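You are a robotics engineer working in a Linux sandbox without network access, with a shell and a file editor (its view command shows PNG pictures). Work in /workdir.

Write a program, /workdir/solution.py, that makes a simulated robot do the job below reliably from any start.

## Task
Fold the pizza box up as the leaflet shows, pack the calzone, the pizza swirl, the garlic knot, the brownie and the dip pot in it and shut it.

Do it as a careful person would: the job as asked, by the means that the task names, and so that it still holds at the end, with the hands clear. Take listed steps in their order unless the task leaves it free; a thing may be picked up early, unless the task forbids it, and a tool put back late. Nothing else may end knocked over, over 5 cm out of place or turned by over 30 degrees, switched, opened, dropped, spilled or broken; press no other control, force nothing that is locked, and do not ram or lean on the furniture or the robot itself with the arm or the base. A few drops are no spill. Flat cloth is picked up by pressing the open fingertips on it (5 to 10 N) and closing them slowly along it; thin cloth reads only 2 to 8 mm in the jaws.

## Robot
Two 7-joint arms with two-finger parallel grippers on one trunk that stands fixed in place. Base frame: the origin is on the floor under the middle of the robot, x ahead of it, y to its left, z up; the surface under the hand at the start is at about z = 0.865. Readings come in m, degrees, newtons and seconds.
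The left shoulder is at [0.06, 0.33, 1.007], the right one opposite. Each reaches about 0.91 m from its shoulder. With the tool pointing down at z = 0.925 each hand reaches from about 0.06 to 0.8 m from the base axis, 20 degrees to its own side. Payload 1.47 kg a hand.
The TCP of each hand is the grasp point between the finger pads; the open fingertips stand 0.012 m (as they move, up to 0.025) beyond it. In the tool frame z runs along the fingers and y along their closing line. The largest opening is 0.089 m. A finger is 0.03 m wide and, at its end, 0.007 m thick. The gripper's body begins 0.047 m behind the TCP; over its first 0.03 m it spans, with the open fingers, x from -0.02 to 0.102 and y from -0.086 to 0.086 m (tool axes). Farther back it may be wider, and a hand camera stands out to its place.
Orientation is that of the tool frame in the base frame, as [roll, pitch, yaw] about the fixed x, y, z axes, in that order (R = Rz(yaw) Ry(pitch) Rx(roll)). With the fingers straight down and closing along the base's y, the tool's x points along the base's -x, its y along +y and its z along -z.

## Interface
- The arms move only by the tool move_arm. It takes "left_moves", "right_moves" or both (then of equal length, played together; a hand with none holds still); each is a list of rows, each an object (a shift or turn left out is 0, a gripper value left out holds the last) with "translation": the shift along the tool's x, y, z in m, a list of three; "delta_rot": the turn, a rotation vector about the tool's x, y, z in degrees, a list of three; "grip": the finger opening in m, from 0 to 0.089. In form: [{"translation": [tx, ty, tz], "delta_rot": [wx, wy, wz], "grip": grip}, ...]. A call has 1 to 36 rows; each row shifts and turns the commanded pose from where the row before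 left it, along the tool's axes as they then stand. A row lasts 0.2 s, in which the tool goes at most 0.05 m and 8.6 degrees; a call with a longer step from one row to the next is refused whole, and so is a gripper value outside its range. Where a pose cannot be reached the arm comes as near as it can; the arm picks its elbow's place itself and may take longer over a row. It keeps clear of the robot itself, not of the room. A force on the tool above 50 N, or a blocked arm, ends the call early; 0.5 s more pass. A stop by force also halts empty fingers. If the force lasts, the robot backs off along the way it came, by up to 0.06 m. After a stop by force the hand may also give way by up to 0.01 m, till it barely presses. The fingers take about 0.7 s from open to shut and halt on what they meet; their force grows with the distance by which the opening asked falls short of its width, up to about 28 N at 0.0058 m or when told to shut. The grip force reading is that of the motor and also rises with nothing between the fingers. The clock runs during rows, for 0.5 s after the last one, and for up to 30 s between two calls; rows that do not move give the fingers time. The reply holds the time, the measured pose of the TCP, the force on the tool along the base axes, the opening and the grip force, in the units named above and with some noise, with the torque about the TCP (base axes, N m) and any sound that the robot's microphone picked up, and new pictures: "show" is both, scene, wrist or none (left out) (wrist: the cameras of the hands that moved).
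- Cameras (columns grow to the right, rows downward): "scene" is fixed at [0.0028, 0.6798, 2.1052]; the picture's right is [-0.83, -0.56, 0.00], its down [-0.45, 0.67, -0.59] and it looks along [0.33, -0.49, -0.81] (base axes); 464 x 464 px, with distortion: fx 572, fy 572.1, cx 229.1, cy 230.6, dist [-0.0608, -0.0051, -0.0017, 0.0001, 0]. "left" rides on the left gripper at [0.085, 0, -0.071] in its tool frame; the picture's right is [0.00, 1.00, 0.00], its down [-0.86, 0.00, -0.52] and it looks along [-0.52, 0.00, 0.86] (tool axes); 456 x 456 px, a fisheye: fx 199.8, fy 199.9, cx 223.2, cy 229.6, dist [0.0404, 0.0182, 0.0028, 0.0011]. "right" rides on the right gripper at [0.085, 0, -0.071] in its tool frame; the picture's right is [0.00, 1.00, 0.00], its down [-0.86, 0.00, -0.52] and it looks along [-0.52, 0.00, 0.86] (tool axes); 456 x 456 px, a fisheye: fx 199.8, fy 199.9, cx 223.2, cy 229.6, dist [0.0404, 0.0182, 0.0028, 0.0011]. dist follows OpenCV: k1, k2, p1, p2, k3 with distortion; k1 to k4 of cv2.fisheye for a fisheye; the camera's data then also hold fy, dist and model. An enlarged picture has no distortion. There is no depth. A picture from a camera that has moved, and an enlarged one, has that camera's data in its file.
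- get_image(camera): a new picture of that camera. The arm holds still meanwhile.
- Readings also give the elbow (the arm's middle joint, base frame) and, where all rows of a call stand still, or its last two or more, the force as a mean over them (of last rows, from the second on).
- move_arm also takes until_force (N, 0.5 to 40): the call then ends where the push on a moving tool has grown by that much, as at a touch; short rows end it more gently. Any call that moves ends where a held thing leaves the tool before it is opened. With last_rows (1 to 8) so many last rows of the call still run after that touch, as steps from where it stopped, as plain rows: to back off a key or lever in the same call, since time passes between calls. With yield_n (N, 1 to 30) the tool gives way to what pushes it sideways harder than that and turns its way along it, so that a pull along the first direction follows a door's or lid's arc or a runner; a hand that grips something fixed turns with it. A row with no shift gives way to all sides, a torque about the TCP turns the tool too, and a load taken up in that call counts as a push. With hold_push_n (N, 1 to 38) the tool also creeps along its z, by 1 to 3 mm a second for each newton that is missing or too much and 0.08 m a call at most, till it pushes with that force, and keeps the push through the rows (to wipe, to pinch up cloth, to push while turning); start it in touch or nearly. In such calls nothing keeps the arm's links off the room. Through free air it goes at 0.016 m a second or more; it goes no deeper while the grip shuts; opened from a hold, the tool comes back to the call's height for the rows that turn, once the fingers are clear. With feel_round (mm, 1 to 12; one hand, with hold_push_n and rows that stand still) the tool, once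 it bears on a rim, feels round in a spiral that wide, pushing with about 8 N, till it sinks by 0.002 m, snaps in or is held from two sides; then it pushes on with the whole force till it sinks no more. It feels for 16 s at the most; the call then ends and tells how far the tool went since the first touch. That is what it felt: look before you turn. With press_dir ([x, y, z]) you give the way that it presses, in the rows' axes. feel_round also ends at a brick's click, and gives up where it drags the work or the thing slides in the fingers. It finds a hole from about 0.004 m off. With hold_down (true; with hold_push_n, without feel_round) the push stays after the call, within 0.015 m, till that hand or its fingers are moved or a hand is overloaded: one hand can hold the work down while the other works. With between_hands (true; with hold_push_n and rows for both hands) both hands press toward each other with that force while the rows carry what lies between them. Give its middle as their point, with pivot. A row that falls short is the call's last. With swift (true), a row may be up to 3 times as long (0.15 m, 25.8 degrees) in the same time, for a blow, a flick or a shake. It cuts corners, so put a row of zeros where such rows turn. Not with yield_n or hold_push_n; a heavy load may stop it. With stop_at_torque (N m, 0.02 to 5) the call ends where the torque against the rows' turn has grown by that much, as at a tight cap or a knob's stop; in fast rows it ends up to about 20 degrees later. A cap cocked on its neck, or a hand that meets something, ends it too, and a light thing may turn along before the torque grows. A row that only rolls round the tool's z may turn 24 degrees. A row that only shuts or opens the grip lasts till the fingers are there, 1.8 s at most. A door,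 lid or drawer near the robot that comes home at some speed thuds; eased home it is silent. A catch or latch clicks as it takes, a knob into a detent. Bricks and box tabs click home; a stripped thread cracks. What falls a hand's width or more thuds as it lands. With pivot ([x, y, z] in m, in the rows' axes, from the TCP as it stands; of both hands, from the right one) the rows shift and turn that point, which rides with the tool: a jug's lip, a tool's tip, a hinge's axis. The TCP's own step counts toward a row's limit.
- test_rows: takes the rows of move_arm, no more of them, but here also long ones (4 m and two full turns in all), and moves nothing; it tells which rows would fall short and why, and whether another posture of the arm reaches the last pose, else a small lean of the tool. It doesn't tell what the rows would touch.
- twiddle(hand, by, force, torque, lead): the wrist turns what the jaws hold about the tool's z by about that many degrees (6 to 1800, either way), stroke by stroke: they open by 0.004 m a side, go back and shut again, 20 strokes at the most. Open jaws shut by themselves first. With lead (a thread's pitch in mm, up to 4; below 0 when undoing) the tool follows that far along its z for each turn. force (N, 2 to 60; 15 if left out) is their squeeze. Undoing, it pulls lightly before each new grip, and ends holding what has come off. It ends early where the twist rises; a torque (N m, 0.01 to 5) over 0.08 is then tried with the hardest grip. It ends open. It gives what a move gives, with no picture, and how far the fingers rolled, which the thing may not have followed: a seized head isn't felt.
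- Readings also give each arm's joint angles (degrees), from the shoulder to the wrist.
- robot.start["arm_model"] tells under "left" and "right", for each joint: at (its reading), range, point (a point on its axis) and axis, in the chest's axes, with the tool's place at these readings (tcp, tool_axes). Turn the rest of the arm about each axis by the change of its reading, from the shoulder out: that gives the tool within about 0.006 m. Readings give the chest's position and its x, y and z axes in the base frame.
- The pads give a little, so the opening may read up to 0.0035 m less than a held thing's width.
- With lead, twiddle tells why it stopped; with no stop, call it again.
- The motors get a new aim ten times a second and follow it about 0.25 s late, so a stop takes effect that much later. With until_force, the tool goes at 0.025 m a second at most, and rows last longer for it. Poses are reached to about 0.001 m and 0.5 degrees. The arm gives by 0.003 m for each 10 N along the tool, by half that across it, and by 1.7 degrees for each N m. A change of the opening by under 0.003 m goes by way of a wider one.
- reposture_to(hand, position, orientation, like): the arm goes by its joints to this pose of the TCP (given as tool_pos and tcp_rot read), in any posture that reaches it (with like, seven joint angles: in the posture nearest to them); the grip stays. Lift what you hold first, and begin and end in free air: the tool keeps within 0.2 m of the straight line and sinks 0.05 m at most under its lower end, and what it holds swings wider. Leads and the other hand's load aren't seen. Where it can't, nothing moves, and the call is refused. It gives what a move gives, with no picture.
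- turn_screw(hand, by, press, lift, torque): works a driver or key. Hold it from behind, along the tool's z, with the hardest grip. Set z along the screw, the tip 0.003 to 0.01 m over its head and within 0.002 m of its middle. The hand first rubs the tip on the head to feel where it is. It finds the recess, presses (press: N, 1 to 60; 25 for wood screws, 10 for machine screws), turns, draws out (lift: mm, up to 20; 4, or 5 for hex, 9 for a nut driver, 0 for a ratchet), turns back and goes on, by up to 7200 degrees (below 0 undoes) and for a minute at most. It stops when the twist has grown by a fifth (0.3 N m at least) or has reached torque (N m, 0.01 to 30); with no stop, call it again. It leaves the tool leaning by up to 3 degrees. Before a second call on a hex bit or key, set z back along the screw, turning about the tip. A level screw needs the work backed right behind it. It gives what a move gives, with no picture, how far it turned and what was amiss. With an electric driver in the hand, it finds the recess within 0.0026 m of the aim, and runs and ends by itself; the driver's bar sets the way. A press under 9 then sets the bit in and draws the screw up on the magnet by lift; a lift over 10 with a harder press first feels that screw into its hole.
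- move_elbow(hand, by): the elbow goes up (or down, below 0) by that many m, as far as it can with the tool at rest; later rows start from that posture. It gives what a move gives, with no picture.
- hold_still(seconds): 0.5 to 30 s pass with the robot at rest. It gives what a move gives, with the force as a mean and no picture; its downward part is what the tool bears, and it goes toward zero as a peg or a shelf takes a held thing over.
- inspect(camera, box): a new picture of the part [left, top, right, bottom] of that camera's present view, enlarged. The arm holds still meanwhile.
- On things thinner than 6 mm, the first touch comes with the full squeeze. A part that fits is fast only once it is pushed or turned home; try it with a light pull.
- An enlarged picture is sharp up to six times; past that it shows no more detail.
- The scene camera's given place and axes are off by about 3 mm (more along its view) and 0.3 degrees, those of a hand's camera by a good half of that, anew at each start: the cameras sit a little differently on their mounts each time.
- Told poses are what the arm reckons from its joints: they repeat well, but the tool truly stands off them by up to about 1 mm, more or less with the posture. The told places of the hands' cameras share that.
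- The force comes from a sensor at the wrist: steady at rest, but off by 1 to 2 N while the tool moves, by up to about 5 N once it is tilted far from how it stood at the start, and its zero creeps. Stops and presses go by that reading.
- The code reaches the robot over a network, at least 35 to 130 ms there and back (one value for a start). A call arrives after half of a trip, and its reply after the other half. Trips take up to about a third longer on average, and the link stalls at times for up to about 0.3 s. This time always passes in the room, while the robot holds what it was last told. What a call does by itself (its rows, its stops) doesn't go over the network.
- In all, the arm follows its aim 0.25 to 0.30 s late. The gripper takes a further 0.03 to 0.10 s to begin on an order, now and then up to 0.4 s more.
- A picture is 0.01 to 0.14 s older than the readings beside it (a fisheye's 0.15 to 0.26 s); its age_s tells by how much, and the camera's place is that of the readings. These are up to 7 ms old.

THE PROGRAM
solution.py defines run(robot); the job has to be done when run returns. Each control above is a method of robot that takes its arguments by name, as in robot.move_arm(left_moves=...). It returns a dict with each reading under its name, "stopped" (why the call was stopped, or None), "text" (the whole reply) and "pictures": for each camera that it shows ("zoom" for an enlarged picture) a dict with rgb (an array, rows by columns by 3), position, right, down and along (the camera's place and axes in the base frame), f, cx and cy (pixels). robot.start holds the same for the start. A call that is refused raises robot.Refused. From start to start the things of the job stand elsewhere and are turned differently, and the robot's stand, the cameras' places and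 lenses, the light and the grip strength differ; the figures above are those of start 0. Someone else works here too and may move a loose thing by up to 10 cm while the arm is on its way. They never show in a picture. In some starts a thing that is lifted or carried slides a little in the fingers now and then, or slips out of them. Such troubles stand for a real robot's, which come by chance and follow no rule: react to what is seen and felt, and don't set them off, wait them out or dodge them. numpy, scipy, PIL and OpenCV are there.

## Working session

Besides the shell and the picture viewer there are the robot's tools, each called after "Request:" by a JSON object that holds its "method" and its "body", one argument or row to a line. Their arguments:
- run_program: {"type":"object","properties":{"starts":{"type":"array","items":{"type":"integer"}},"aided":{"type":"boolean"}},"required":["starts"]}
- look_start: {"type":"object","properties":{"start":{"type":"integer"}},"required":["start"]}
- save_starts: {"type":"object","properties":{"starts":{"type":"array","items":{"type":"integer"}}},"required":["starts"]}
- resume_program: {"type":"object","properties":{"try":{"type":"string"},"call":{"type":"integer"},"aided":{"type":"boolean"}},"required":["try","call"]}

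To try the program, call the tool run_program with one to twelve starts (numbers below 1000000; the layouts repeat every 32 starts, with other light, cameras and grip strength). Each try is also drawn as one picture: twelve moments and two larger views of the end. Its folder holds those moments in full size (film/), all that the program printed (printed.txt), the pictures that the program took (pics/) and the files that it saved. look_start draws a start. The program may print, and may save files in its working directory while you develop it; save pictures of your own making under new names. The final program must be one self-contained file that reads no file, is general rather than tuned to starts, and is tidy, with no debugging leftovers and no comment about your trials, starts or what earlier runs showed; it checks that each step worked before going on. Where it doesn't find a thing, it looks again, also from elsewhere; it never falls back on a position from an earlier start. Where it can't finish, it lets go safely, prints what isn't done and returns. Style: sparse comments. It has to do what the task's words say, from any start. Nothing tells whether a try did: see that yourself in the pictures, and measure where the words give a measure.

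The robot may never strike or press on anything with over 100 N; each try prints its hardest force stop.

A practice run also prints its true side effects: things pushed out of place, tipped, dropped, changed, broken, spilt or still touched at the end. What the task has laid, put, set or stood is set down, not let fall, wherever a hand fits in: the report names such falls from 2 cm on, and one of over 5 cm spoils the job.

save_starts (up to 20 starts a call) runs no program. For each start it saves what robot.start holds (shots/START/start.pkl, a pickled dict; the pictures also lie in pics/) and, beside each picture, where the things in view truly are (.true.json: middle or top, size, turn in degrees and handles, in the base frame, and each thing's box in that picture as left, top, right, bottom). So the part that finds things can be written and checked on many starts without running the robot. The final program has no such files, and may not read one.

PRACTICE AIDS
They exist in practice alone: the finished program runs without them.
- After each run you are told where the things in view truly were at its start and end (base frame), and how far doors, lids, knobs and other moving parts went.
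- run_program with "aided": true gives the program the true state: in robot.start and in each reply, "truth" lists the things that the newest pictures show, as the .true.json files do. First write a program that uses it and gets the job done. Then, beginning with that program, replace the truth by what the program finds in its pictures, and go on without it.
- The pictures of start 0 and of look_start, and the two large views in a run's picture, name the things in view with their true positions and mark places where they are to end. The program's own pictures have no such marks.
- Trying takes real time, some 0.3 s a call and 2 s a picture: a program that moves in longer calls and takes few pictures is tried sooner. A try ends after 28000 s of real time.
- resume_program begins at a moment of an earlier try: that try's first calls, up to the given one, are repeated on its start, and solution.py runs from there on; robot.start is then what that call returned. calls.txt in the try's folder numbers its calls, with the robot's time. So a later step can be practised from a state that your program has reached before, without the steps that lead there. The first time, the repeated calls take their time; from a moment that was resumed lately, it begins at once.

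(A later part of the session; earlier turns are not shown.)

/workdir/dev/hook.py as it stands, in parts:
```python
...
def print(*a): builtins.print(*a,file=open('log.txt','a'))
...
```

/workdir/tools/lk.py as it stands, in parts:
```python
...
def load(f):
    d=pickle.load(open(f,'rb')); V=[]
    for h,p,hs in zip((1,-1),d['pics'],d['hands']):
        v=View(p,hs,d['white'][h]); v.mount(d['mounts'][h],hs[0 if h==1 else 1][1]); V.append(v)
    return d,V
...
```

Request:
{"method": "run_program", "body": {
  "starts": [9,31,0,23,33,36,38,22],
  "aided": true
}}

```text
start 9: the program ran to its end; ended at 399 s after 315 calls; force stops 0; side effects: calzone broken; picture: runs/053_start9/film.png
truly, at the start (base frame, m): pizza box middle [0.507, -0.07, 0.866], turned -82.0 degrees; calzone middle [0.394, 0.334, 0.888], turned 3.0 degrees; pizza box inside top [0.509, -0.07, 0.868], turned -82.0 degrees; pizza swirl middle [0.434, 0.18, 0.886], turned -87.0 degrees; garlic knot middle [0.352, 0.182, 0.888], turned -87.0 degrees; brownie middle [0.353, 0.26, 0.887], turned -87.0 degrees; dip pot middle [0.435, 0.26, 0.888], turned -87.0 degrees; pizza box front wall middle [0.392, -0.087, 0.866], turned to -0.0 degrees (shut 90.0, open 0.0); pizza box left side middle [0.491, 0.039, 0.866], turned to 0.0 degrees (shut 90.0, open 0.0); pizza box wall top middle [0.365, -0.091, 0.866], turned to -0.0 degrees (shut 90.0, open 0.0); pizza box left front ear middle [0.375, 0.022, 0.866], turned to -0.0 degrees (shut 90.0, open 0.0); pizza box inner wall middle [0.339, -0.095, 0.866], turned to 0.0 degrees (shut 90.0, open 0.0); pizza box right side middle [0.523, -0.18, 0.866], turned to 0.0 degrees (shut 90.0, open 0.0); pizza box back wall middle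 [0.622, -0.054, 0.866], turned to -0.0 degrees (shut 90.0, open 0.0); pizza box right front ear middle [0.407, -0.197, 0.866], turned to -0.0 degrees (shut 90.0, open 0.0); pizza box left back ear middle [0.605, 0.056, 0.866], turned to 0.0 degrees (shut 90.0, open 0.0)
truly, at the end (base frame, m): pizza box middle [0.507, -0.07, 0.866], turned -82.0 degrees; calzone middle [0.393, 0.333, 0.888], turned 3.0 degrees; pizza box inside top [0.509, -0.07, 0.868], turned -82.0 degrees; pizza swirl middle [0.435, 0.179, 0.886], turned -79.0 degrees; garlic knot middle [0.352, 0.181, 0.888], turned -76.0 degrees; brownie middle [0.354, 0.259, 0.887], turned -87.0 degrees; dip pot middle [0.435, 0.26, 0.888], turned -87.0 degrees; serving board middle [0.393, 0.26, 0.871], turned -91.0 degrees; pizza box left front ear middle [0.375, 0.022, 0.866], turned to -0.0 degrees (shut 90.0, open 0.0); pizza box left side middle [0.491, 0.039, 0.866], turned to 0.0 degrees (shut 90.0, open 0.0); slice of bread middle [0.645, 0.29, 0.893], turned -80.0 degrees; pizza box right front ear middle [0.407, -0.197, 0.866], turned to -0.0 degrees (shut 90.0, open 0.0); pizza box left back ear middle [0.605, 0.056, 0.866], turned to 0.0 degrees (shut 90.0, open 0.0); pizza box inner wall middle [0.339, -0.095, 0.866], turned to 0.0 degrees (shut 90.0, open 0.0); pizza box wall top middle [0.365, -0.091, 0.866], turned to -0.0 degrees (shut 90.0, open 0.0); pizza box right side middle [0.523, -0.18, 0.866], turned to 0.0 degrees (shut 90.0, open 0.0)
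truly, parts that move: pizza box front wall turns from 90 (shut) to 0 (open) degrees: -0 at the start, -0 to -0 on the way, -0 at the end; pizza box left side turns from 90 (shut) to 0 (open) degrees: 0 at the start, 0 to 0 on the way, 0 at the end; pizza box wall top turns from 90 (shut) to 0 (open) degrees: -0 at the start, -0 to -0 on the way, -0 at the end; pizza box left front ear turns from 90 (shut) to 0 (open) degrees: -0 at the start, -0 to -0 on the way, -0 at the end; pizza box inner wall turns from 90 (shut) to 0 (open) degrees: 0 at the start, 0 to 0 on the way, 0 at the end; pizza box right side turns from 90 (shut) to 0 (open) degrees: 0 at the start, 0 to 0 on the way, 0 at the end; pizza box back wall turns from 90 (shut) to 0 (open) degrees: -0 at the start, -0 to -0 on the way, -0 at the end; pizza box right front ear turns from 90 (shut) to 0 (open) degrees: -0 at the start, -0 to -0 on the way, -0 at the end

start 31: the program ran to its end; ended at 390 s after 315 calls; force stops 0; side effects: none; picture: runs/053_start31/film.png
truly, at the start (base frame, m): pizza box middle [0.53, -0.027, 0.866], turned -82.0 degrees; calzone middle [0.441, 0.408, 0.888], turned -7.0 degrees; pizza box inside top [0.532, -0.027, 0.868], turned -82.0 degrees; pizza swirl middle [0.453, 0.25, 0.886], turned -97.0 degrees; garlic knot middle [0.373, 0.267, 0.888], turned -97.0 degrees; brownie middle [0.388, 0.344, 0.887], turned -97.0 degrees; dip pot middle [0.468, 0.328, 0.888], turned -97.0 degrees; pizza box wall top middle [0.389, -0.047, 0.866], turned to -0.0 degrees (shut 90.0, open 0.0); pizza box front wall middle [0.416, -0.043, 0.866], turned to -0.0 degrees (shut 90.0, open 0.0); pizza box inner wall middle [0.362, -0.051, 0.866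], turned to 0.0 degrees (shut 90.0, open 0.0); pizza box left front ear middle [0.399, 0.066, 0.866], turned to -0.0 degrees (shut 90.0, open 0.0); serving board middle [0.427, 0.336, 0.871], turned -101.0 degrees; pizza box right front ear middle [0.429, -0.153, 0.866], turned to -0.0 degrees (shut 90.0, open 0.0); pizza box left side middle [0.515, 0.082, 0.866], turned to 0.0 degrees (shut 90.0, open 0.0); pizza box right side middle [0.546, -0.137, 0.866], turned to 0.0 degrees (shut 90.0, open 0.0); pizza box back wall middle [0.645, -0.011, 0.866], turned to -0.0 degrees (shut 90.0, open 0.0)
truly, at the end (base frame, m): pizza box middle [0.53, -0.027, 0.866], turned -82.0 degrees; calzone middle [0.45, 0.406, 0.888], turned -6.0 degrees; pizza box inside top [0.532, -0.027, 0.868], turned -82.0 degrees; pizza swirl middle [0.456, 0.249, 0.886], turned -101.0 degrees; garlic knot middle [0.374, 0.266, 0.888], turned -106.0 degrees; brownie middle [0.386, 0.343, 0.887], turned -97.0 degrees; dip pot middle [0.468, 0.328, 0.888], turned -97.0 degrees; serving board middle [0.427, 0.336, 0.871], turned -101.0 degrees; slice of bread middle [0.645, 0.29, 0.893], turned -80.0 degrees; pizza box left front ear middle [0.399, 0.066, 0.866], turned to -0.0 degrees (shut 90.0, open 0.0); pizza box left side middle [0.515, 0.082, 0.866], turned to 0.0 degrees (shut 90.0, open 0.0); pizza box right front ear middle [0.429, -0.153, 0.866], turned to -0.0 degrees (shut 90.0, open 0.0); toaster browning dial middle [0.692, 0.47, 0.903], turned to 100.0 degrees (shut 0.0, open 250.0); pizza box left back ear middle [0.629, 0.098, 0.866], turned to 0.0 degrees (shut 90.0, open 0.0); toaster cancel button middle [0.695, 0.53, 0.903], slid to -0.0 (shut 0.0, open 0.002); wooden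 board middle [0.735, 0.27, 0.876], turned -2.0 degrees
truly, parts that move: pizza box wall top turns from 90 (shut) to 0 (open) degrees: -0 at the start, -0 to -0 on the way, -0 at the end; pizza box front wall turns from 90 (shut) to 0 (open) degrees: -0 at the start, -0 to -0 on the way, -0 at the end; pizza box inner wall turns from 90 (shut) to 0 (open) degrees: 0 at the start, 0 to 0 on the way, 0 at the end; pizza box left front ear turns from 90 (shut) to 0 (open) degrees: -0 at the start, -0 to -0 on the way, -0 at the end; pizza box right front ear turns from 90 (shut) to 0 (open) degrees: -0 at the start, -0 to -0 on the way, -0 at the end; pizza box left side turns from 90 (shut) to 0 (open) degrees: 0 at the start, 0 to 0 on the way, 0 at the end; pizza box right side turns from 90 (shut) to 0 (open) degrees: 0 at the start, 0 to 0 on the way, 0 at the end; pizza box back wall turns from 90 (shut) to 0 (open) degrees: -0 at the start, -0 to -0 on the way, -0 at the end

start 0: the program ran to its end; ended at 386 s after 315 calls; force stops 0; side effects: brownie broken; picture: runs/053_start0/film.png
truly, at the start (base frame, m): pizza box middle [0.454, -0.167, 0.866], turned -86.0 degrees; calzone middle [0.4, 0.377, 0.888], turned 11.0 degrees; pizza box inside top [0.456, -0.167, 0.868], turned -86.0 degrees; pizza swirl middle [0.459, 0.229, 0.886], turned -79.0 degrees; garlic knot middle [0.377, 0.221, 0.888], turned -79.0 degrees; brownie middle [0.368, 0.299, 0.887], turned -79.0 degrees; dip pot middle [0.45, 0.308, 0.888], turned -79.0 degrees; serving board middle [0.408, 0.303, 0.871], turned -83.0 degrees; pizza box left side middle [0.446, -0.056, 0.866], turned to 0.0 degrees (shut 90.0, open 0.0); pizza box left front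 ear middle [0.329, -0.065, 0.866], turned to -0.0 degrees (shut 90.0, open 0.0); pizza box front wall middle [0.339, -0.175, 0.866], turned to -0.0 degrees (shut 90.0, open 0.0); pizza box wall top middle [0.311, -0.177, 0.866], turned to -0.0 degrees (shut 90.0, open 0.0); pizza box inner wall middle [0.285, -0.179, 0.866], turned to -0.0 degrees (shut 90.0, open 0.0); pizza box left back ear middle [0.561, -0.048, 0.866], turned to 0.0 degrees (shut 90.0, open 0.0); pizza box back wall middle [0.57, -0.159, 0.866], turned to -0.0 degrees (shut 90.0, open 0.0); slice of bread middle [0.645, 0.24, 0.893], turned -80.0 degrees
truly, at the end (base frame, m): pizza box middle [0.454, -0.167, 0.866], turned -86.0 degrees; calzone middle [0.401, 0.376, 0.888], turned 11.0 degrees; pizza box inside top [0.456, -0.167, 0.868], turned -86.0 degrees; pizza swirl middle [0.462, 0.227, 0.886], turned -79.0 degrees; garlic knot middle [0.378, 0.22, 0.888], turned -75.0 degrees; brownie middle [0.372, 0.298, 0.887], turned -79.0 degrees; dip pot middle [0.45, 0.308, 0.888], turned -79.0 degrees; serving board middle [0.408, 0.303, 0.871], turned -83.0 degrees; pizza box right front ear middle [0.345, -0.285, 0.866], turned to -0.0 degrees (shut 90.0, open 0.0); slice of bread middle [0.645, 0.24, 0.893], turned -80.0 degrees; pizza box right side middle [0.462, -0.277, 0.866], turned to 0.0 degrees (shut 90.0, open 0.0); pizza box wall top middle [0.311, -0.177, 0.866], turned to -0.0 degrees (shut 90.0, open 0.0); pizza box front wall middle [0.339, -0.175, 0.866], turned to -0.0 degrees (shut 90.0, open 0.0); pizza box inner wall middle [0.285, -0.179, 0.866], turned to -0.0 degrees (shut 90.0, open 0.0); toaster browning dial middle [0.692, 0.42, 0.903], turned to 100.0 degrees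 (shut 0.0, open 250.0); pizza box right back ear middle [0.577, -0.269, 0.866], turned to 0.0 degrees (shut 90.0, open 0.0)
truly, parts that move: pizza box left side turns from 90 (shut) to 0 (open) degrees: 0 at the start, 0 to 0 on the way, 0 at the end; pizza box left front ear turns from 90 (shut) to 0 (open) degrees: -0 at the start, -0 to -0 on the way, -0 at the end; pizza box front wall turns from 90 (shut) to 0 (open) degrees: -0 at the start, -0 to -0 on the way, -0 at the end; pizza box wall top turns from 90 (shut) to 0 (open) degrees: -0 at the start, -0 to -0 on the way, -0 at the end; pizza box inner wall turns from 90 (shut) to 0 (open) degrees: -0 at the start, -0 to -0 on the way, -0 at the end; pizza box left back ear turns from 90 (shut) to 0 (open) degrees: 0 at the start, 0 to 0 on the way, 0 at the end; pizza box back wall turns from 90 (shut) to 0 (open) degrees: -0 at the start, -0 to -0 on the way, -0 at the end; pizza box right front ear turns from 90 (shut) to 0 (open) degrees: -0 at the start, -0 to -0 on the way, -0 at the end

start 23: the program ran to its end; ended at 407 s after 314 calls; force stops 0; side effects: none; picture: runs/053_start23/film.png
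truly, at the start (base frame, m): pizza box middle [0.561, -0.266, 0.866], turned -105.0 degrees; calzone middle [0.495, 0.188, 0.888], turned 22.0 degrees; pizza box inside top [0.562, -0.266, 0.868], turned -105.0 degrees; pizza swirl middle [0.583, 0.055, 0.886], turned -68.0 degrees; garlic knot middle [0.505, 0.031, 0.888], turned -68.0 degrees; brownie middle [0.48, 0.105, 0.887], turned -68.0 degrees; dip pot middle [0.558, 0.131, 0.888], turned -68.0 degrees; pizza box inner wall middle [0.396, -0.222, 0.866], turned to -0.0 degrees (shut 90.0, open 0.0); pizza box wall top middle [0.422, -0.229, 0.866], turned to -0.0 degrees (shut 90.0, open 0.0); pizza box front wall middle [0.449, -0.236, 0.866], turned to -0.0 degrees (shut 90.0, open 0.0); pizza box left front ear middle [0.475, -0.129, 0.866], turned to -0.0 degrees (shut 90.0, open 0.0); pizza box right front ear middle [0.419, -0.342, 0.866], turned to -0.0 degrees (shut 90.0, open 0.0); serving board middle [0.518, 0.118, 0.871], turned -72.0 degrees; pizza box left side middle [0.589, -0.159, 0.866], turned to 0.0 degrees (shut 90.0, open 0.0); pizza box right side middle [0.532, -0.373, 0.866], turned to 0.0 degrees (shut 90.0, open 0.0)
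truly, at the end (base frame, m): pizza box middle [0.561, -0.266, 0.866], turned -105.0 degrees; calzone middle [0.502, 0.191, 0.888], turned 23.0 degrees; pizza box inside top [0.562, -0.266, 0.868], turned -105.0 degrees; pizza swirl middle [0.584, 0.054, 0.886], turned -68.0 degrees; garlic knot middle [0.506, 0.03, 0.888], turned -75.0 degrees; brownie middle [0.483, 0.105, 0.887], turned -68.0 degrees; dip pot middle [0.558, 0.131, 0.888], turned -68.0 degrees; serving board middle [0.518, 0.118, 0.871], turned -72.0 degrees; pizza box left front ear middle [0.475, -0.129, 0.866], turned to -0.0 degrees (shut 90.0, open 0.0); pizza box right front ear middle [0.419, -0.342, 0.866], turned to -0.0 degrees (shut 90.0, open 0.0); slice of bread middle [0.745, 0.04, 0.893], turned -80.0 degrees; pizza box inner wall middle [0.396, -0.222, 0.866], turned to -0.0 degrees (shut 90.0, open 0.0); pizza box wall top middle [0.422, -0.229, 0.866], turned to -0.0 degrees (shut 90.0, open 0.0); pizza box left side middle [0.589, -0.159, 0.866], turned to 0.0 degrees (shut 90.0, open 0.0); pizza box front wall middle [0.449, -0.236, 0.866], turned to -0.0 degrees (shut 90.0, open 0.0); pizza box right side middle [0.532, -0.373, 0.866], turned to 0.0 degrees (shut 90.0, open 0.0)
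truly, parts that move: pizza box inner wall turns from 90 (shut) to 0 (open) degrees: -0 at the start, -0 to -0 on the way, -0 at the end; pizza box wall top turns from 90 (shut) to 0 (open) degrees: -0 at the start, -0 to -0 on the way, -0 at the end; pizza box front wall turns from 90 (shut) to 0 (open) degrees: -0 at the start, -0 to -0 on the way, -0 at the end; pizza box left front ear turns from 90 (shut) to 0 (open) degrees: -0 at the start, -0 to -0 on the way, -0 at the end; pizza box right front ear turns from 90 (shut) to 0 (open) degrees: -0 at the start, -0 to -0 on the way, -0 at the end; pizza box left side turns from 90 (shut) to 0 (open) degrees: 0 at the start, 0 to 0 on the way, 0 at the end; pizza box right side turns from 90 (shut) to 0 (open) degrees: 0 at the start, 0 to 0 on the way, 0 at the end; pizza box right back ear turns from 90 (shut) to 0 (open) degrees: 0 at the start, 0 to 0 on the way, 0 at the end

start 33: the program ran to its end; ended at 383 s after 315 calls; force stops 0; side effects: none; picture: runs/053_start33/film.png
truly, at the start (base frame, m): pizza box middle [0.497, -0.105, 0.866], turned -81.0 degrees; calzone middle [0.481, 0.266, 0.888], turned 0.0 degrees; pizza box inside top [0.498, -0.105, 0.868], turned -81.0 degrees; pizza swirl middle [0.511, 0.109, 0.886], turned -90.0 degrees; garlic knot middle [0.429, 0.117, 0.888], turned -90.0 degrees; brownie middle [0.435, 0.195, 0.887], turned -90.0 degrees; dip pot middle [0.517, 0.189, 0.888], turned -90.0 degrees; pizza box front wall middle [0.382, -0.123, 0.866], turned to -0.0 degrees (shut 90.0, open 0.0); pizza box left front ear middle [0.364, -0.014, 0.866], turned to -0.0 degrees (shut 90.0, open 0.0); pizza box wall top middle [0.355, -0.127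, 0.866], turned to -0.0 degrees (shut 90.0, open 0.0); pizza box inner wall middle [0.329, -0.131, 0.866], turned to -0.0 degrees (shut 90.0, open 0.0); pizza box left side middle [0.48, 0.004, 0.866], turned to 0.0 degrees (shut 90.0, open 0.0); serving board middle [0.475, 0.192, 0.871], turned -94.0 degrees; pizza box right front ear middle [0.397, -0.232, 0.866], turned to -0.0 degrees (shut 90.0, open 0.0); pizza box right side middle [0.514, -0.215, 0.866], turned to 0.0 degrees (shut 90.0, open 0.0); pizza box back wall middle [0.611, -0.088, 0.866], turned to -0.0 degrees (shut 90.0, open 0.0)
truly, at the end (base frame, m): pizza box middle [0.497, -0.105, 0.866], turned -81.0 degrees; calzone middle [0.482, 0.265, 0.888], turned 0.0 degrees; pizza box inside top [0.498, -0.105, 0.868], turned -81.0 degrees; pizza swirl middle [0.513, 0.109, 0.886], turned -88.0 degrees; garlic knot middle [0.429, 0.116, 0.888], turned -96.0 degrees; brownie middle [0.438, 0.194, 0.887], turned -90.0 degrees; dip pot middle [0.517, 0.189, 0.888], turned -90.0 degrees; serving board middle [0.475, 0.192, 0.871], turned -94.0 degrees; pizza box left side middle [0.48, 0.004, 0.866], turned to 0.0 degrees (shut 90.0, open 0.0); pizza box left front ear middle [0.364, -0.014, 0.866], turned to -0.0 degrees (shut 90.0, open 0.0); pizza box left back ear middle [0.594, 0.022, 0.866], turned to 0.0 degrees (shut 90.0, open 0.0); slice of bread middle [0.695, 0.24, 0.893], turned -80.0 degrees; pizza box right front ear middle [0.397, -0.232, 0.866], turned to -0.0 degrees (shut 90.0, open 0.0); pizza box inner wall middle [0.329, -0.131, 0.866], turned to -0.0 degrees (shut 90.0, open 0.0); pizza box wall top middle [0.355, -0.127, 0.866], turned to -0.0 degrees (shut 90.0, open 0.0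); pizza box left lid wing middle [0.708, 0.029, 0.866], turned to 0.0 degrees (shut 90.0, open 0.0)
truly, parts that move: pizza box front wall turns from 90 (shut) to 0 (open) degrees: -0 at the start, -0 to -0 on the way, -0 at the end; pizza box left front ear turns from 90 (shut) to 0 (open) degrees: -0 at the start, -0 to -0 on the way, -0 at the end; pizza box wall top turns from 90 (shut) to 0 (open) degrees: -0 at the start, -0 to -0 on the way, -0 at the end; pizza box inner wall turns from 90 (shut) to 0 (open) degrees: -0 at the start, -0 to -0 on the way, -0 at the end; pizza box left side turns from 90 (shut) to 0 (open) degrees: 0 at the start, 0 to 0 on the way, 0 at the end; pizza box right front ear turns from 90 (shut) to 0 (open) degrees: -0 at the start, -0 to -0 on the way, -0 at the end; pizza box right side turns from 90 (shut) to 0 (open) degrees: 0 at the start, 0 to 0 on the way, 0 at the end; pizza box back wall turns from 90 (shut) to 0 (open) degrees: -0 at the start, -0 to -0 on the way, -0 at the end

start 36: the program ran to its end; ended at 403 s after 315 calls; force stops 0; side effects: garlic knot broken; brownie broken; picture: runs/053_start36/film.png
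truly, at the start (base frame, m): pizza box middle [0.513, -0.164, 0.866], turned -107.0 degrees; calzone middle [0.489, 0.097, 0.888], turned -174.0 degrees; pizza box inside top [0.514, -0.165, 0.868], turned -107.0 degrees; pizza swirl middle [0.442, 0.25, 0.886], turned 96.0 degrees; garlic knot middle [0.524, 0.25, 0.888], turned 96.0 degrees; brownie middle [0.527, 0.172, 0.887], turned 96.0 degrees; dip pot middle [0.445, 0.17, 0.888], turned 96.0 degrees; pizza box wall top middle [0.376, -0.123, 0.866], turned to -0.0 degrees (shut 90.0, open 0.0); pizza box inner wall middle [0.35, -0.115, 0.866], turned to -0.0 degrees (shut 90.0, open 0.0); pizza box front wall middle [0.402, -0.131, 0.866], turned to -0.0 degrees (shut 90.0, open 0.0); pizza box left front ear middle [0.432, -0.024, 0.866], turned to -0.0 degrees (shut 90.0, open 0.0); pizza box right front ear middle [0.368, -0.236, 0.866], turned to -0.0 degrees (shut 90.0, open 0.0); pizza box left side middle [0.545, -0.058, 0.866], turned to 0.0 degrees (shut 90.0, open 0.0); pizza box right side middle [0.48, -0.27, 0.866], turned to 0.0 degrees (shut 90.0, open 0.0); serving board middle [0.487, 0.171, 0.871], turned 92.0 degrees; pizza box back wall middle [0.623, -0.198, 0.866], turned to -0.0 degrees (shut 90.0, open 0.0)
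truly, at the end (base frame, m): pizza box middle [0.513, -0.164, 0.866], turned -107.0 degrees; calzone middle [0.49, 0.095, 0.888], turned -174.0 degrees; pizza box inside top [0.514, -0.165, 0.868], turned -107.0 degrees; pizza swirl middle [0.445, 0.249, 0.886], turned 101.0 degrees; garlic knot middle [0.527, 0.249, 0.888], turned 104.0 degrees; brownie middle [0.528, 0.17, 0.887], turned 96.0 degrees; dip pot middle [0.445, 0.169, 0.888], turned 96.0 degrees; serving board middle [0.487, 0.171, 0.871], turned 92.0 degrees; slice of bread middle [0.695, 0.14, 0.893], turned -80.0 degrees; pizza box left front ear middle [0.432, -0.024, 0.866], turned to -0.0 degrees (shut 90.0, open 0.0); pizza box left side middle [0.545, -0.058, 0.866], turned to 0.0 degrees (shut 90.0, open 0.0); toaster browning dial middle [0.742, 0.32, 0.903], turned to 100.0 degrees (shut 0.0, open 250.0); wooden board middle [0.785, 0.12, 0.876], turned -2.0 degrees; pizza box right front ear middle [0.368, -0.236, 0.866], turned to -0.0 degrees (shut 90.0, open 0.0); toaster cancel button middle [0.745, 0.38, 0.903], slid to -0.0 (shut 0.0, open 0.002); pizza box left back ear middle [0.655, -0.092, 0.866], turned to 0.0 degrees (shut 90.0, open 0.0)
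truly, parts that move: pizza box wall top turns from 90 (shut) to 0 (open) degrees: -0 at the start, -0 to -0 on the way, -0 at the end; pizza box inner wall turns from 90 (shut) to 0 (open) degrees: -0 at the start, -0 to -0 on the way, -0 at the end; pizza box front wall turns from 90 (shut) to 0 (open) degrees: -0 at the start, -0 to -0 on the way, -0 at the end; pizza box left front ear turns from 90 (shut) to 0 (open) degrees: -0 at the start, -0 to -0 on the way, -0 at the end; pizza box right front ear turns from 90 (shut) to 0 (open) degrees: -0 at the start, -0 to -0 on the way, -0 at the end; pizza box left side turns from 90 (shut) to 0 (open) degrees: 0 at the start, 0 to 0 on the way, 0 at the end; pizza box right side turns from 90 (shut) to 0 (open) degrees: 0 at the start, 0 to 0 on the way, 0 at the end; pizza box back wall turns from 90 (shut) to 0 (open) degrees: -0 at the start, -0 to -0 on the way, -0 at the end

start 38: the program ran to its end; ended at 371 s after 314 calls; force stops 0; side effects: none; picture: runs/053_start38/film.png
truly, at the start (base frame, m): pizza box middle [0.528, -0.212, 0.866], turned -83.0 degrees; calzone middle [0.407, 0.019, 0.888], turned -173.0 degrees; pizza box inside top [0.53, -0.212, 0.868], turned -83.0 degrees; pizza swirl middle [0.358, 0.171, 0.886], turned 97.0 degrees; garlic knot middle [0.44, 0.173, 0.888], turned 97.0 degrees; brownie middle [0.444, 0.095, 0.887], turned 97.0 degrees; dip pot middle [0.362, 0.091, 0.888], turned 97.0 degrees; serving board middle [0.404, 0.093, 0.871], turned 93.0 degrees; pizza box left front ear middle [0.399, -0.117, 0.866], turned to -0.0 degrees (shut 90.0, open 0.0); pizza box wall top middle [0.386, -0.229, 0.866], turned to -0.0 degrees (shut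 90.0, open 0.0); pizza box inner wall middle [0.359, -0.232, 0.866], turned to 0.0 degrees (shut 90.0, open 0.0); pizza box front wall middle [0.413, -0.226, 0.866], turned to -0.0 degrees (shut 90.0, open 0.0); pizza box left side middle [0.515, -0.102, 0.866], turned to 0.0 degrees (shut 90.0, open 0.0); slice of bread middle [0.645, 0.14, 0.893], turned -80.0 degrees; pizza box right front ear middle [0.425, -0.336, 0.866], turned to -0.0 degrees (shut 90.0, open 0.0); pizza box right side middle [0.541, -0.322, 0.866], turned to 0.0 degrees (shut 90.0, open 0.0)
truly, at the end (base frame, m): pizza box middle [0.528, -0.212, 0.866], turned -83.0 degrees; calzone middle [0.449, 0.03, 0.888], turned -170.0 degrees; pizza box inside top [0.53, -0.212, 0.868], turned -83.0 degrees; pizza swirl middle [0.357, 0.17, 0.886], turned 101.0 degrees; garlic knot middle [0.438, 0.171, 0.888], turned 104.0 degrees; brownie middle [0.444, 0.093, 0.887], turned 97.0 degrees; dip pot middle [0.362, 0.091, 0.888], turned 97.0 degrees; serving board middle [0.404, 0.093, 0.871], turned 93.0 degrees; slice of bread middle [0.645, 0.14, 0.893], turned -80.0 degrees; pizza box left side middle [0.515, -0.102, 0.866], turned to 0.0 degrees (shut 90.0, open 0.0); pizza box left front ear middle [0.399, -0.117, 0.866], turned to -0.0 degrees (shut 90.0, open 0.0); pizza box right front ear middle [0.425, -0.336, 0.866], turned to -0.0 degrees (shut 90.0, open 0.0); pizza box left back ear middle [0.63, -0.089, 0.866], turned to 0.0 degrees (shut 90.0, open 0.0); pizza box inner wall middle [0.359, -0.232, 0.866], turned to 0.0 degrees (shut 90.0, open 0.0); pizza box wall top middle [0.386, -0.229, 0.866], turned to -0.0 degrees (shut 90.0, open 0.0); pizza box front wall middle [0.413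, -0.226, 0.866], turned to -0.0 degrees (shut 90.0, open 0.0)
truly, parts that move: pizza box left front ear turns from 90 (shut) to 0 (open) degrees: -0 at the start, -0 to -0 on the way, -0 at the end; pizza box wall top turns from 90 (shut) to 0 (open) degrees: -0 at the start, -0 to -0 on the way, -0 at the end; pizza box inner wall turns from 90 (shut) to 0 (open) degrees: 0 at the start, 0 to 0 on the way, 0 at the end; pizza box front wall turns from 90 (shut) to 0 (open) degrees: -0 at the start, -0 to -0 on the way, -0 at the end; pizza box left side turns from 90 (shut) to 0 (open) degrees: 0 at the start, 0 to 0 on the way, 0 at the end; pizza box right front ear turns from 90 (shut) to 0 (open) degrees: -0 at the start, -0 to -0 on the way, -0 at the end; pizza box right side turns from 90 (shut) to 0 (open) degrees: 0 at the start, 0 to 0 on the way, 0 at the end; pizza box left back ear turns from 90 (shut) to 0 (open) degrees: 0 at the start, 0 to 0 on the way, 0 at the end

start 22: the program ran to its end; ended at 379 s after 316 calls; force stops 0; side effects: none; picture: runs/053_start22/film.png
truly, at the start (base frame, m): pizza box middle [0.443, -0.174, 0.866], turned -84.0 degrees; calzone middle [0.365, 0.169, 0.888], turned 4.0 degrees; pizza box inside top [0.445, -0.174, 0.868], turned -84.0 degrees; pizza swirl middle [0.406, 0.015, 0.886], turned -86.0 degrees; garlic knot middle [0.324, 0.018, 0.888], turned -86.0 degrees; brownie middle [0.324, 0.096, 0.887], turned -86.0 degrees; dip pot middle [0.406, 0.095, 0.888], turned -86.0 degrees; serving board middle [0.364, 0.096, 0.871], turned -90.0 degrees; pizza box front wall middle [0.328, -0.185, 0.866], turned to -0.0 degrees (shut 90.0, open 0.0); pizza box left side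 middle [0.432, -0.064, 0.866], turned to 0.0 degrees (shut 90.0, open 0.0); pizza box wall top middle [0.301, -0.188, 0.866], turned to -0.0 degrees (shut 90.0, open 0.0); pizza box left front ear middle [0.315, -0.076, 0.866], turned to -0.0 degrees (shut 90.0, open 0.0); pizza box inner wall middle [0.274, -0.191, 0.866], turned to 0.0 degrees (shut 90.0, open 0.0); slice of bread middle [0.595, 0.19, 0.893], turned -80.0 degrees; pizza box right front ear middle [0.337, -0.296, 0.866], turned to -0.0 degrees (shut 90.0, open 0.0); pizza box left back ear middle [0.547, -0.052, 0.866], turned to 0.0 degrees (shut 90.0, open 0.0)
truly, at the end (base frame, m): pizza box middle [0.443, -0.174, 0.866], turned -84.0 degrees; calzone middle [0.371, 0.169, 0.888], turned 4.0 degrees; pizza box inside top [0.445, -0.174, 0.868], turned -84.0 degrees; pizza swirl middle [0.407, 0.014, 0.886], turned -79.0 degrees; garlic knot middle [0.325, 0.017, 0.888], turned -75.0 degrees; brownie middle [0.326, 0.095, 0.887], turned -86.0 degrees; dip pot middle [0.406, 0.095, 0.888], turned -86.0 degrees; serving board middle [0.364, 0.096, 0.871], turned -90.0 degrees; pizza box left front ear middle [0.315, -0.076, 0.866], turned to -0.0 degrees (shut 90.0, open 0.0); pizza box left side middle [0.432, -0.064, 0.866], turned to 0.0 degrees (shut 90.0, open 0.0); pizza box right front ear middle [0.337, -0.296, 0.866], turned to -0.0 degrees (shut 90.0, open 0.0); pizza box left back ear middle [0.547, -0.052, 0.866], turned to 0.0 degrees (shut 90.0, open 0.0); slice of bread middle [0.595, 0.19, 0.893], turned -80.0 degrees; pizza box right side middle [0.454, -0.284, 0.866], turned to 0.0 degrees (shut 90.0, open 0.0); pizza box front wall middle [0.328, -0.185, 0.866], turned to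 -0.0 degrees (shut 90.0, open 0.0); pizza box wall top middle [0.301, -0.188, 0.866], turned to -0.0 degrees (shut 90.0, open 0.0)
truly, parts that move: pizza box front wall turns from 90 (shut) to 0 (open) degrees: -0 at the start, -0 to -0 on the way, -0 at the end; pizza box left side turns from 90 (shut) to 0 (open) degrees: 0 at the start, 0 to 0 on the way, 0 at the end; pizza box wall top turns from 90 (shut) to 0 (open) degrees: -0 at the start, -0 to -0 on the way, -0 at the end; pizza box left front ear turns from 90 (shut) to 0 (open) degrees: -0 at the start, -0 to -0 on the way, -0 at the end; pizza box inner wall turns from 90 (shut) to 0 (open) degrees: 0 at the start, 0 to 0 on the way, 0 at the end; pizza box right front ear turns from 90 (shut) to 0 (open) degrees: -0 at the start, -0 to -0 on the way, -0 at the end; pizza box left back ear turns from 90 (shut) to 0 (open) degrees: 0 at the start, 0 to 0 on the way, 0 at the end; pizza box right side turns from 90 (shut) to 0 (open) degrees: 0 at the start, 0 to 0 on the way, 0 at the end
```

```bash
cd /workdir && python3 - <<'E'
import pickle,glob,numpy as np
STRAT=[(13,6.3,0),(13,8.5,0),(13,4.3,0),(13,6.3,1),(3,6.3,0),(13,2.8,0),(22,6.3,0),(3,4.3,0)]
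BR={('9','calzone'),('0','brownie'),('36','garlic knot'),('36','brownie')}
R=[]
for f in glob.glob('runs/053_start*/g?.pkl'):
    s,name,o=pickle.load(open(f,'rb')); st=f.split('start')[1].split('/')[0]; o=np.array(o,float)
    base=np.percentile(o[:,0],10)
    hunt=(o[:,0]>base+.45)|(o[:,1]>0)|(np.abs(o[:,2]-o[:,4])>1.2)
    R.append((s,name[:4],st,f"{STRAT[s]} {name[:4]} {st:>2} hunts {hunt.sum():2d} stop {int(o[:,1].sum()):2d} err {np.median(o[:,4]):.1f} [{o[:,[2,4]].min():.1f} {o[:,[2,4]].max():.1f}] F {np.median(o[:,5]):.1f} [{o[:,5].min():.1f} {o[:,[3,5]].max():.1f}] first F {o[0,5]:.1f} "+('BROKEN' if (st,name) in BR else '')))
for r in sorted(R): print(r[3])
E
```

```text
(13, 6.3, 0) brow  0 hunts  6 stop  3 err 0.2 [-4.5 4.4] F 1.7 [0.8 14.2] first F 3.2 BROKEN
(13, 6.3, 0) calz  9 hunts  4 stop  1 err 0.3 [-0.4 3.9] F 1.8 [0.8 7.8] first F 2.4 BROKEN
(13, 6.3, 0) garl 33 hunts  1 stop  0 err 1.3 [0.9 1.3] F 2.7 [1.7 3.5] first F 3.0 
(13, 6.3, 0) pizz 38 hunts  2 stop  2 err 0.3 [-0.9 0.7] F 1.8 [1.0 4.0] first F 2.4 
(13, 8.5, 0) brow 23 hunts 17 stop  0 err 1.7 [1.4 2.0] F 4.7 [3.9 7.4] first F 4.8 
(13, 8.5, 0) calz 31 hunts  0 stop  0 err 2.5 [2.5 2.9] F 5.5 [4.6 6.5] first F 5.8 
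(13, 8.5, 0) garl 36 hunts 13 stop  0 err 0.8 [-2.5 7.7] F 1.8 [1.2 18.3] first F 18.3 BROKEN
(13, 8.5, 0) pizz 22 hunts  3 stop  1 err 0.8 [0.1 14.0] F 2.7 [2.0 4.7] first F 3.4 
(13, 4.3, 0) brow 33 hunts  4 stop  1 err 0.3 [-0.9 0.7] F 1.5 [0.8 11.7] first F 1.4 
(13, 4.3, 0) calz  0 hunts  4 stop  3 err -0.2 [-1.3 3.1] F 2.0 [1.0 4.9] first F 4.9 
(13, 4.3, 0) garl 38 hunts  4 stop  2 err -0.7 [-4.6 2.1] F 1.4 [0.6 17.8] first F 1.9 
(13, 4.3, 0) pizz  9 hunts  2 stop  2 err -0.1 [-0.8 1.8] F 1.3 [0.7 3.0] first F 2.1 
(13, 6.3, 1) brow 36 hunts 11 stop  7 err 0.6 [-0.1 1.3] F 1.9 [0.3 3.3] first F 1.9 BROKEN
(13, 6.3, 1) calz 23 hunts  0 stop  0 err 1.5 [0.9 1.8] F 3.9 [3.3 4.9] first F 3.9 
(13, 6.3, 1) garl 22 hunts  3 stop  1 err 0.6 [-0.4 1.3] F 2.5 [2.0 4.3] first F 3.3 
(13, 6.3, 1) pizz 31 hunts  1 stop  0 err 0.7 [0.3 1.1] F 2.1 [1.5 3.0] first F 1.6 
(3, 6.3, 0) brow 38 hunts  3 stop  2 err -0.1 [-2.2 1.1] F 1.9 [1.3 20.0] first F 1.9 
(3, 6.3, 0) calz 33 hunts  1 stop  0 err 1.5 [0.3 1.9] F 3.5 [2.2 6.6] first F 3.9 
(3, 6.3, 0) garl  9 hunts  7 stop  6 err 0.3 [-0.7 2.2] F 1.3 [0.5 13.6] first F 1.6 
(3, 6.3, 0) pizz  0 hunts  4 stop  4 err -0.8 [-1.6 3.1] F 2.4 [0.7 4.2] first F 3.6 
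(13, 2.8, 0) brow 22 hunts  6 stop  3 err 0.1 [-2.9 0.7] F 1.2 [0.6 14.9] first F 1.1 
(13, 2.8, 0) calz 36 hunts 12 stop  5 err 0.4 [-1.6 2.4] F 0.8 [0.2 11.1] first F 1.9 
(13, 2.8, 0) garl 31 hunts  9 stop  5 err 0.3 [-4.3 1.0] F 0.7 [0.1 14.6] first F 1.0 
(13, 2.8, 0) pizz 23 hunts  1 stop  1 err -0.4 [-0.4 0.9] F 1.0 [0.4 2.5] first F 0.7 
(22, 6.3, 0) brow  9 hunts  8 stop  3 err 0.3 [-1.0 3.2] F 2.5 [1.2 4.4] first F 3.9 
(22, 6.3, 0) calz 38 hunts  0 stop  0 err 0.4 [-0.6 0.4] F 0.0 [0.0 0.1] first F 0.0 
(22, 6.3, 0) garl  0 hunts  6 stop  4 err 0.2 [-2.3 0.9] F 2.0 [0.7 21.7] first F 2.2 
(22, 6.3, 0) pizz 33 hunts  9 stop  4 err 0.7 [0.3 1.1] F 2.2 [1.5 3.6] first F 2.3 
(3, 4.3, 0) brow 31 hunts  4 stop  2 err 0.7 [0.3 1.1] F 1.8 [1.1 2.6] first F 2.0 
(3, 4.3, 0) calz 22 hunts  2 stop  0 err 0.3 [-1.0 0.6] F 2.0 [1.5 9.8] first F 2.3 
(3, 4.3, 0) garl 23 hunts  3 stop  1 err -0.0 [-0.6 1.0] F 1.3 [0.5 14.1] first F 1.6 
(3, 4.3, 0) pizz 36 hunts 12 stop  2 err 0.2 [-5.7 0.9] F 1.2 [0.5 16.1] first F 1.7 
```

```bash
cd /workdir; head -8 runs/049_start35/log.txt | cut -c1-700; grep -n "STATE" runs/049_start35/log.txt | head -2 | tail -1 | cut -c1-1200;  python3 - <<'E'
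import pickle,glob
J=pickle.load(open('runs/049_start40/joints.pkl','rb')); print(J[0])
for f in sorted(glob.glob('shots/*/start.pkl'),key=lambda f:int(f.split('/')[1])):
    s=pickle.load(open(f,'rb')); print(f.split('/')[1],[round(x) for x in s['left_joint angles']],[round(x) for x in s['right_joint angles']],[round(x) for x in s['left_tcp_rot']],[round(x) for x in s['right_tcp_rot']])
print({k:v for k,v in s['arm_model']['left'].items() if k=='range'} if isinstance(s['arm_model']['left'],dict) else s['arm_model']['left'])
E
```

```text
#1 t14 L(15,139,174)a(256,0,4)F(0,0,0)g0f22.2 R(11,-105,173)a(-247,2,-4)F(0,0,0)g0f22.6 box(5,-2,0)
#2 t15 L(20,116,164)a(278,-1,4)F(0,0,0)g0f22.5 R(19,-116,165)a(-262,1,-4)F(0,0,0)g0f23.0 box(5,-2,0)
#3 t17 L(20,115,164)a(278,-1,4)F(0,0,0)g0f23.1 R(19,-115,165)a(-262,1,-4)F(0,0,0)g0f22.0 box(5,-2,0) REPOSTURE (-9,-7,0,110,0,78,75)(-5,-7,-3,110,4,78,73)
LOOK 5 [ 463.8 -267.8    8.4] m0.72 err [-1.2 -0.8  0.4] 
survey [ 463.3 -265.4    8.3] [ 465. -267.    8.] {1: [1.44, 1.33, -1.31, 0.08, -0.02, 0.16], -1: [-2.88, 0.3, 1.52, -0.02, -0.11, -0.02]} 289.3144228251451 -447.43059950479005 -33.43059950479005
STATE 5 {'frame': [463.31, -265.43, 8.28], 'angles': {}, 'white': {1: [5.14900016784668, -0.10999999940395355, 0.017999999225139618], -1: [5.189000129699707, 0.10999999940395355, -0.03999999910593033]}, 'mounts': {1: [1.444, 1.327, -1.306, 0.081, -0.024, 0.161], -1: [-2.884, 0.302, 1.524, -0.023, -0.106, -0.019]}, 'front_edge': 289.3144228251451, 'right_edge': -447.43059950479005, 'things': [[330.0, -11.43], [340.0, -11.43], [350.0, -13.43], [360.0, -13.43], [370.0, 4.57], [380.0, 10.57], [390.0, 20.57], [400.0, -21.43], [410.0, -25.43], [420.0, -25.43], [430.0, -27.43], [440.0, -27.43], [450.0, -31.43], [460.0, -31.43], [470.0, -33.43],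 [480.0, -33.43], [490.0, 4.57], [500.0, 98.57], [510.0
== 0 raise the right side
#6 t21 L(-10,36,11)a(278,-3,22)F(0,0,0)g0 R(-11,-157,20)a(-262,-6,-1)F(0,0,0)g0 box(2,-2,0)
19:STATE 17 {'frame': [463.75, -265.43, 8.55], 'angles': {'right side': 96.0, 'right front ear': -39.0, 'right back ear': -37.0}, 'white': {1: [5.14900016784668, -0.10999999940395355, 0.017999999225139618], -1: [5.189000129699707, 0.10999999940395355, -0.03999999910593033]}, 'mounts': {1: [1.444, 1.327, -1.306, 0.081, -0.024, 0.161], -1: [-2.884, 0.302, 1.524, -0.023, -0.106, -0.019]}, 'front_edge': 289.3144228251451, 'right_edge': -447.43059950479005, 'things': [[330.0, -11.43], [340.0, -11.43], [350.0, -13.43], [360.0, -13.43], [370.0, 4.57], [380.0, 10.57], [390.0, 20.57], [400.0, -21.43], [410.0, -25.43], [420.0, -25.43], [430.0, -27.43], [440.0, -27.43], [450.0, -31.43], [460.0, -31.43], [470.0, -33.43], [480.0, -33.43], [490.0, 4.57], [500.0, 98.57], [510.0, 98.57], [520.0, 122.57], [530.0, 180.57], [560.0, 8.57], [570.0, 6.57], [580.0, 6.57], [590.0, 6.57], [600.0, 6.57], [610.0, 4.57], [620.0, 4.57], [630.0, 4.57], [640.0, 4.57], [650.0, 4.57], [660.0, 4.57], [670.0, 2.57], [680.0, 2.57], [690.0, 2.57], [700.0, 2.57], [710.0, 0.57], [720.0, 0.57]]}
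{'time_s': 8.0, 'left_tool_pos': [0.4696, 0.3358, 1.1296], 'left_tcp_rot': [-179.6, -0.6, -120.7], 'left_force': [0.0, -0.1, 0.0], 'left_moment': [0.01, -0.01, 0.01], 'left_finger_gap': 0.0, 'left_finger_force': 22.8, 'left_joint angles': [-143.4, -88.0, 26.2, 93.3, 79.6, 153.9, 175.1], 'left_elbow': [0.308, 0.1749, 1.0641], 'right_tool_pos': [0.4675, -0.0521, 1.0903], 'right_tcp_rot': [179.5, -1.1, 112.5], 'right_force': [-0.2, 0.0, 0.2], 'right_moment': [-0.01, -0.02, 0.0], 'right_finger_gap': 0.0, 'right_finger_force': 22.8, 'right_joint angles': [27.4, 2.5, 6.6, 94.0, 0.7, 82.8, -78.6], 'right_elbow': [0.1149, -0.2951, 1.297]}
0 [65, -43, -35, 123, -23, 94, -144] [37, -7, 4, 98, 0, 89, -140] [-180, 0, -180] [-180, 0, 180]
1 [78, -45, -29, 112, -21, 108, -130] [9, 4, 22, 83, -2, 93, -149] [-180, 0, 180] [-180, 0, 180]
2 [68, -26, -27, 106, -11, 97, -138] [84, -40, -46, 116, -28, 94, -136] [-180, 0, -180] [-180, 0, -180]
3 [36, -11, 1, 96, 0, 95, -143] [70, -30, -27, 107, -13, 100, -137] [180, 0, 180] [180, 0, 180]
4 [51, -27, -16, 107, -7, 99, -144] [53, -18, -15, 106, -4, 91, -141] [180, 0, 180] [180, 0, -180]
5 [43, -26, -21, 117, -9, 87, -155] [36, -10, 3, 99, 0, 92, -142] [-180, 0, -180] [-180, 0, -180]
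6 [53, -16, -16, 94, -4, 101, -142] [69, -27, -28, 109, -12, 95, -137] [-180, 0, 180] [180, 0, 180]
7 [84, -44, -38, 100, -28, 114, -137] [44, -13, 5, 100, 1, 93, -131] [180, 0, 180] [180, 0, 180]
8 [66, -38, -35, 116, -21, 96, -145] [36, -4, 4, 85, 0, 99, -139] [-180, 0, 180] [-180, 0, 180]
9 [79, -42, -31, 113, -21, 104, -130] [23, 4, 13, 90, -1, 87, -144] [-180, 0, 180] [-180, 0, 180]
10 [67, -38, -26, 116, -16, 99, -136] [34, -8, 2, 87, 0, 102, -143] [180, 0, 180] [-180, 0, 180]
11 [39, -10, -1, 94, 0, 96, -142] [68, -37, -27, 118, -16, 96, -136] [-180, 0, -180] [180, 0, 180]
12 [44, -12, -6, 101, -1, 91, -141] [67, -39, -24, 109, -16, 107, -137] [-180, 0, -180] [-180, 0, -180]
13 [47, -20, -11, 111, -4, 89, -143] [57, -25, -19, 112, -8, 92, -141] [-180, 0, -180] [-180, 0, -180]
14 [44, -16, -7, 106, -2, 90, -143] [69, -37, -27, 115, -16, 98, -136] [180, 0, -180] [180, 0, 180]
15 [50, -23, -14, 113, -5, 90, -143] [62, -27, -23, 113, -10, 92, -139] [180, 0, 180] [-180, 0, 180]
16 [36, -13, 1, 109, 0, 84, -143] [70, -30, -27, 101, -14, 107, -137] [180, 0, 180] [-180, 0, 180]
17 [62, -21, -22, 97, -8, 103, -141] [57, -22, -19, 104, -7, 97, -141] [180, 0, -180] [180, 0, 180]
18 [58, -36, -21, 113, -12, 101, -141] [55, -18, -17, 102, -5, 96, -141] [180, 0, 180] [-180, 0, 180]
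19 [63, -36, -23, 105, -14, 108, -140] [58, -24, -20, 114, -8, 89, -140] [-180, 0, 180] [180, 0, -180]
20 [75, -33, -31, 109, -16, 99, -134] [58, -20, -19, 104, -7, 95, -140] [-180, 0, 180] [-180, 0, 180]
21 [72, -34, -29, 114, -16, 96, -134] [43, -12, -5, 103, -1, 90, -141] [180, 0, -180] [-180, 0, 180]
22 [47, -18, -10, 109, -3, 88, -142] [66, -24, -25, 103, -10, 99, -139] [180, 0, 180] [-180, 0, 180]
23 [62, -25, -23, 105, -9, 98, -140] [69, -33, -27, 111, -14, 99, -136] [-180, 0, 180] [-180, 0, -180]
24 [107, -59, -54, 105, -48, 110, -130] [35, -10, 3, 100, 0, 90, -142] [-180, 0, -180] [-180, 0, -180]
25 [78, -48, -40, 120, -29, 99, -137] [35, -9, 4, 95, 1, 94, -141] [-180, 0, -180] [180, 0, -180]
26 [54, -31, -18, 112, -9, 98, -143] [66, -26, -25, 99, -11, 105, -139] [180, 0, 180] [180, 0, 180]
27 [51, -13, -13, 94, -3, 98, -142] [66, -24, -25, 101, -10, 100, -139] [-180, 0, 180] [180, 0, 180]
28 [38, -11, -1, 96, 0, 95, -143] [69, -34, -27, 116, -15, 95, -136] [-180, 0, 180] [-180, 0, -180]
29 [73, -31, -28, 101, -15, 106, -136] [56, -18, -17, 100, -5, 98, -141] [180, 0, 180] [180, 0, 180]
30 [84, -35, -43, 103, -24, 102, -139] [57, -16, -18, 94, -5, 102, -142] [-180, 0, 180] [180, 0, -180]
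31 [82, -59, -32, 111, -32, 120, -133] [37, -1, 7, 85, 0, 96, -136] [180, 0, -180] [-180, 0, 180]
{'range': [[-175.0, 175.0], [-116.0, 118.0], [-175.0, 175.0], [-3.0, 181.0], [-175.0, 175.0], [-95.0, 178.0], [-175.0, 175.0]]}
```

Request:
{"method": "save_starts", "body": {
  "starts": [35,40,41,42,43,44,45,46,47,48,49,50,51,52,53,54,55,56,57,72]
}}

```text
shots/35: start.pkl, pics/000_scene.true.json, pics/000_right.true.json, pics/000_left.true.json
shots/40: start.pkl, pics/000_scene.true.json, pics/000_right.true.json, pics/000_left.true.json
shots/41: start.pkl, pics/000_scene.true.json, pics/000_right.true.json, pics/000_left.true.json
shots/42: start.pkl, pics/000_scene.true.json, pics/000_right.true.json, pics/000_left.true.json
shots/43: start.pkl, pics/000_scene.true.json, pics/000_right.true.json, pics/000_left.true.json
shots/44: start.pkl, pics/000_scene.true.json, pics/000_right.true.json, pics/000_left.true.json
shots/45: start.pkl, pics/000_scene.true.json, pics/000_right.true.json, pics/000_left.true.json
shots/46: start.pkl, pics/000_scene.true.json, pics/000_right.true.json, pics/000_left.true.json
shots/47: start.pkl, pics/000_scene.true.json, pics/000_right.true.json, pics/000_left.true.json
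shots/48: start.pkl, pics/000_scene.true.json, pics/000_right.true.json, pics/000_left.true.json
shots/49: start.pkl, pics/000_scene.true.json, pics/000_right.true.json, pics/000_left.true.json
shots/50: start.pkl, pics/000_scene.true.json, pics/000_right.true.json, pics/000_left.true.json
shots/51: start.pkl, pics/000_scene.true.json, pics/000_right.true.json, pics/000_left.true.json
shots/52: start.pkl, pics/000_scene.true.json, pics/000_right.true.json, pics/000_left.true.json
shots/53: start.pkl, pics/000_scene.true.json, pics/000_right.true.json, pics/000_left.true.json
shots/54: start.pkl, pics/000_scene.true.json, pics/000_right.true.json, pics/000_left.true.json
shots/55: start.pkl, pics/000_scene.true.json, pics/000_right.true.json, pics/000_left.true.json
shots/56: start.pkl, pics/000_scene.true.json, pics/000_right.true.json, pics/000_left.true.json
shots/57: start.pkl, pics/000_scene.true.json, pics/000_right.true.json, pics/000_left.true.json
shots/72: start.pkl, pics/000_scene.true.json, pics/000_right.true.json, pics/000_left.true.json
```

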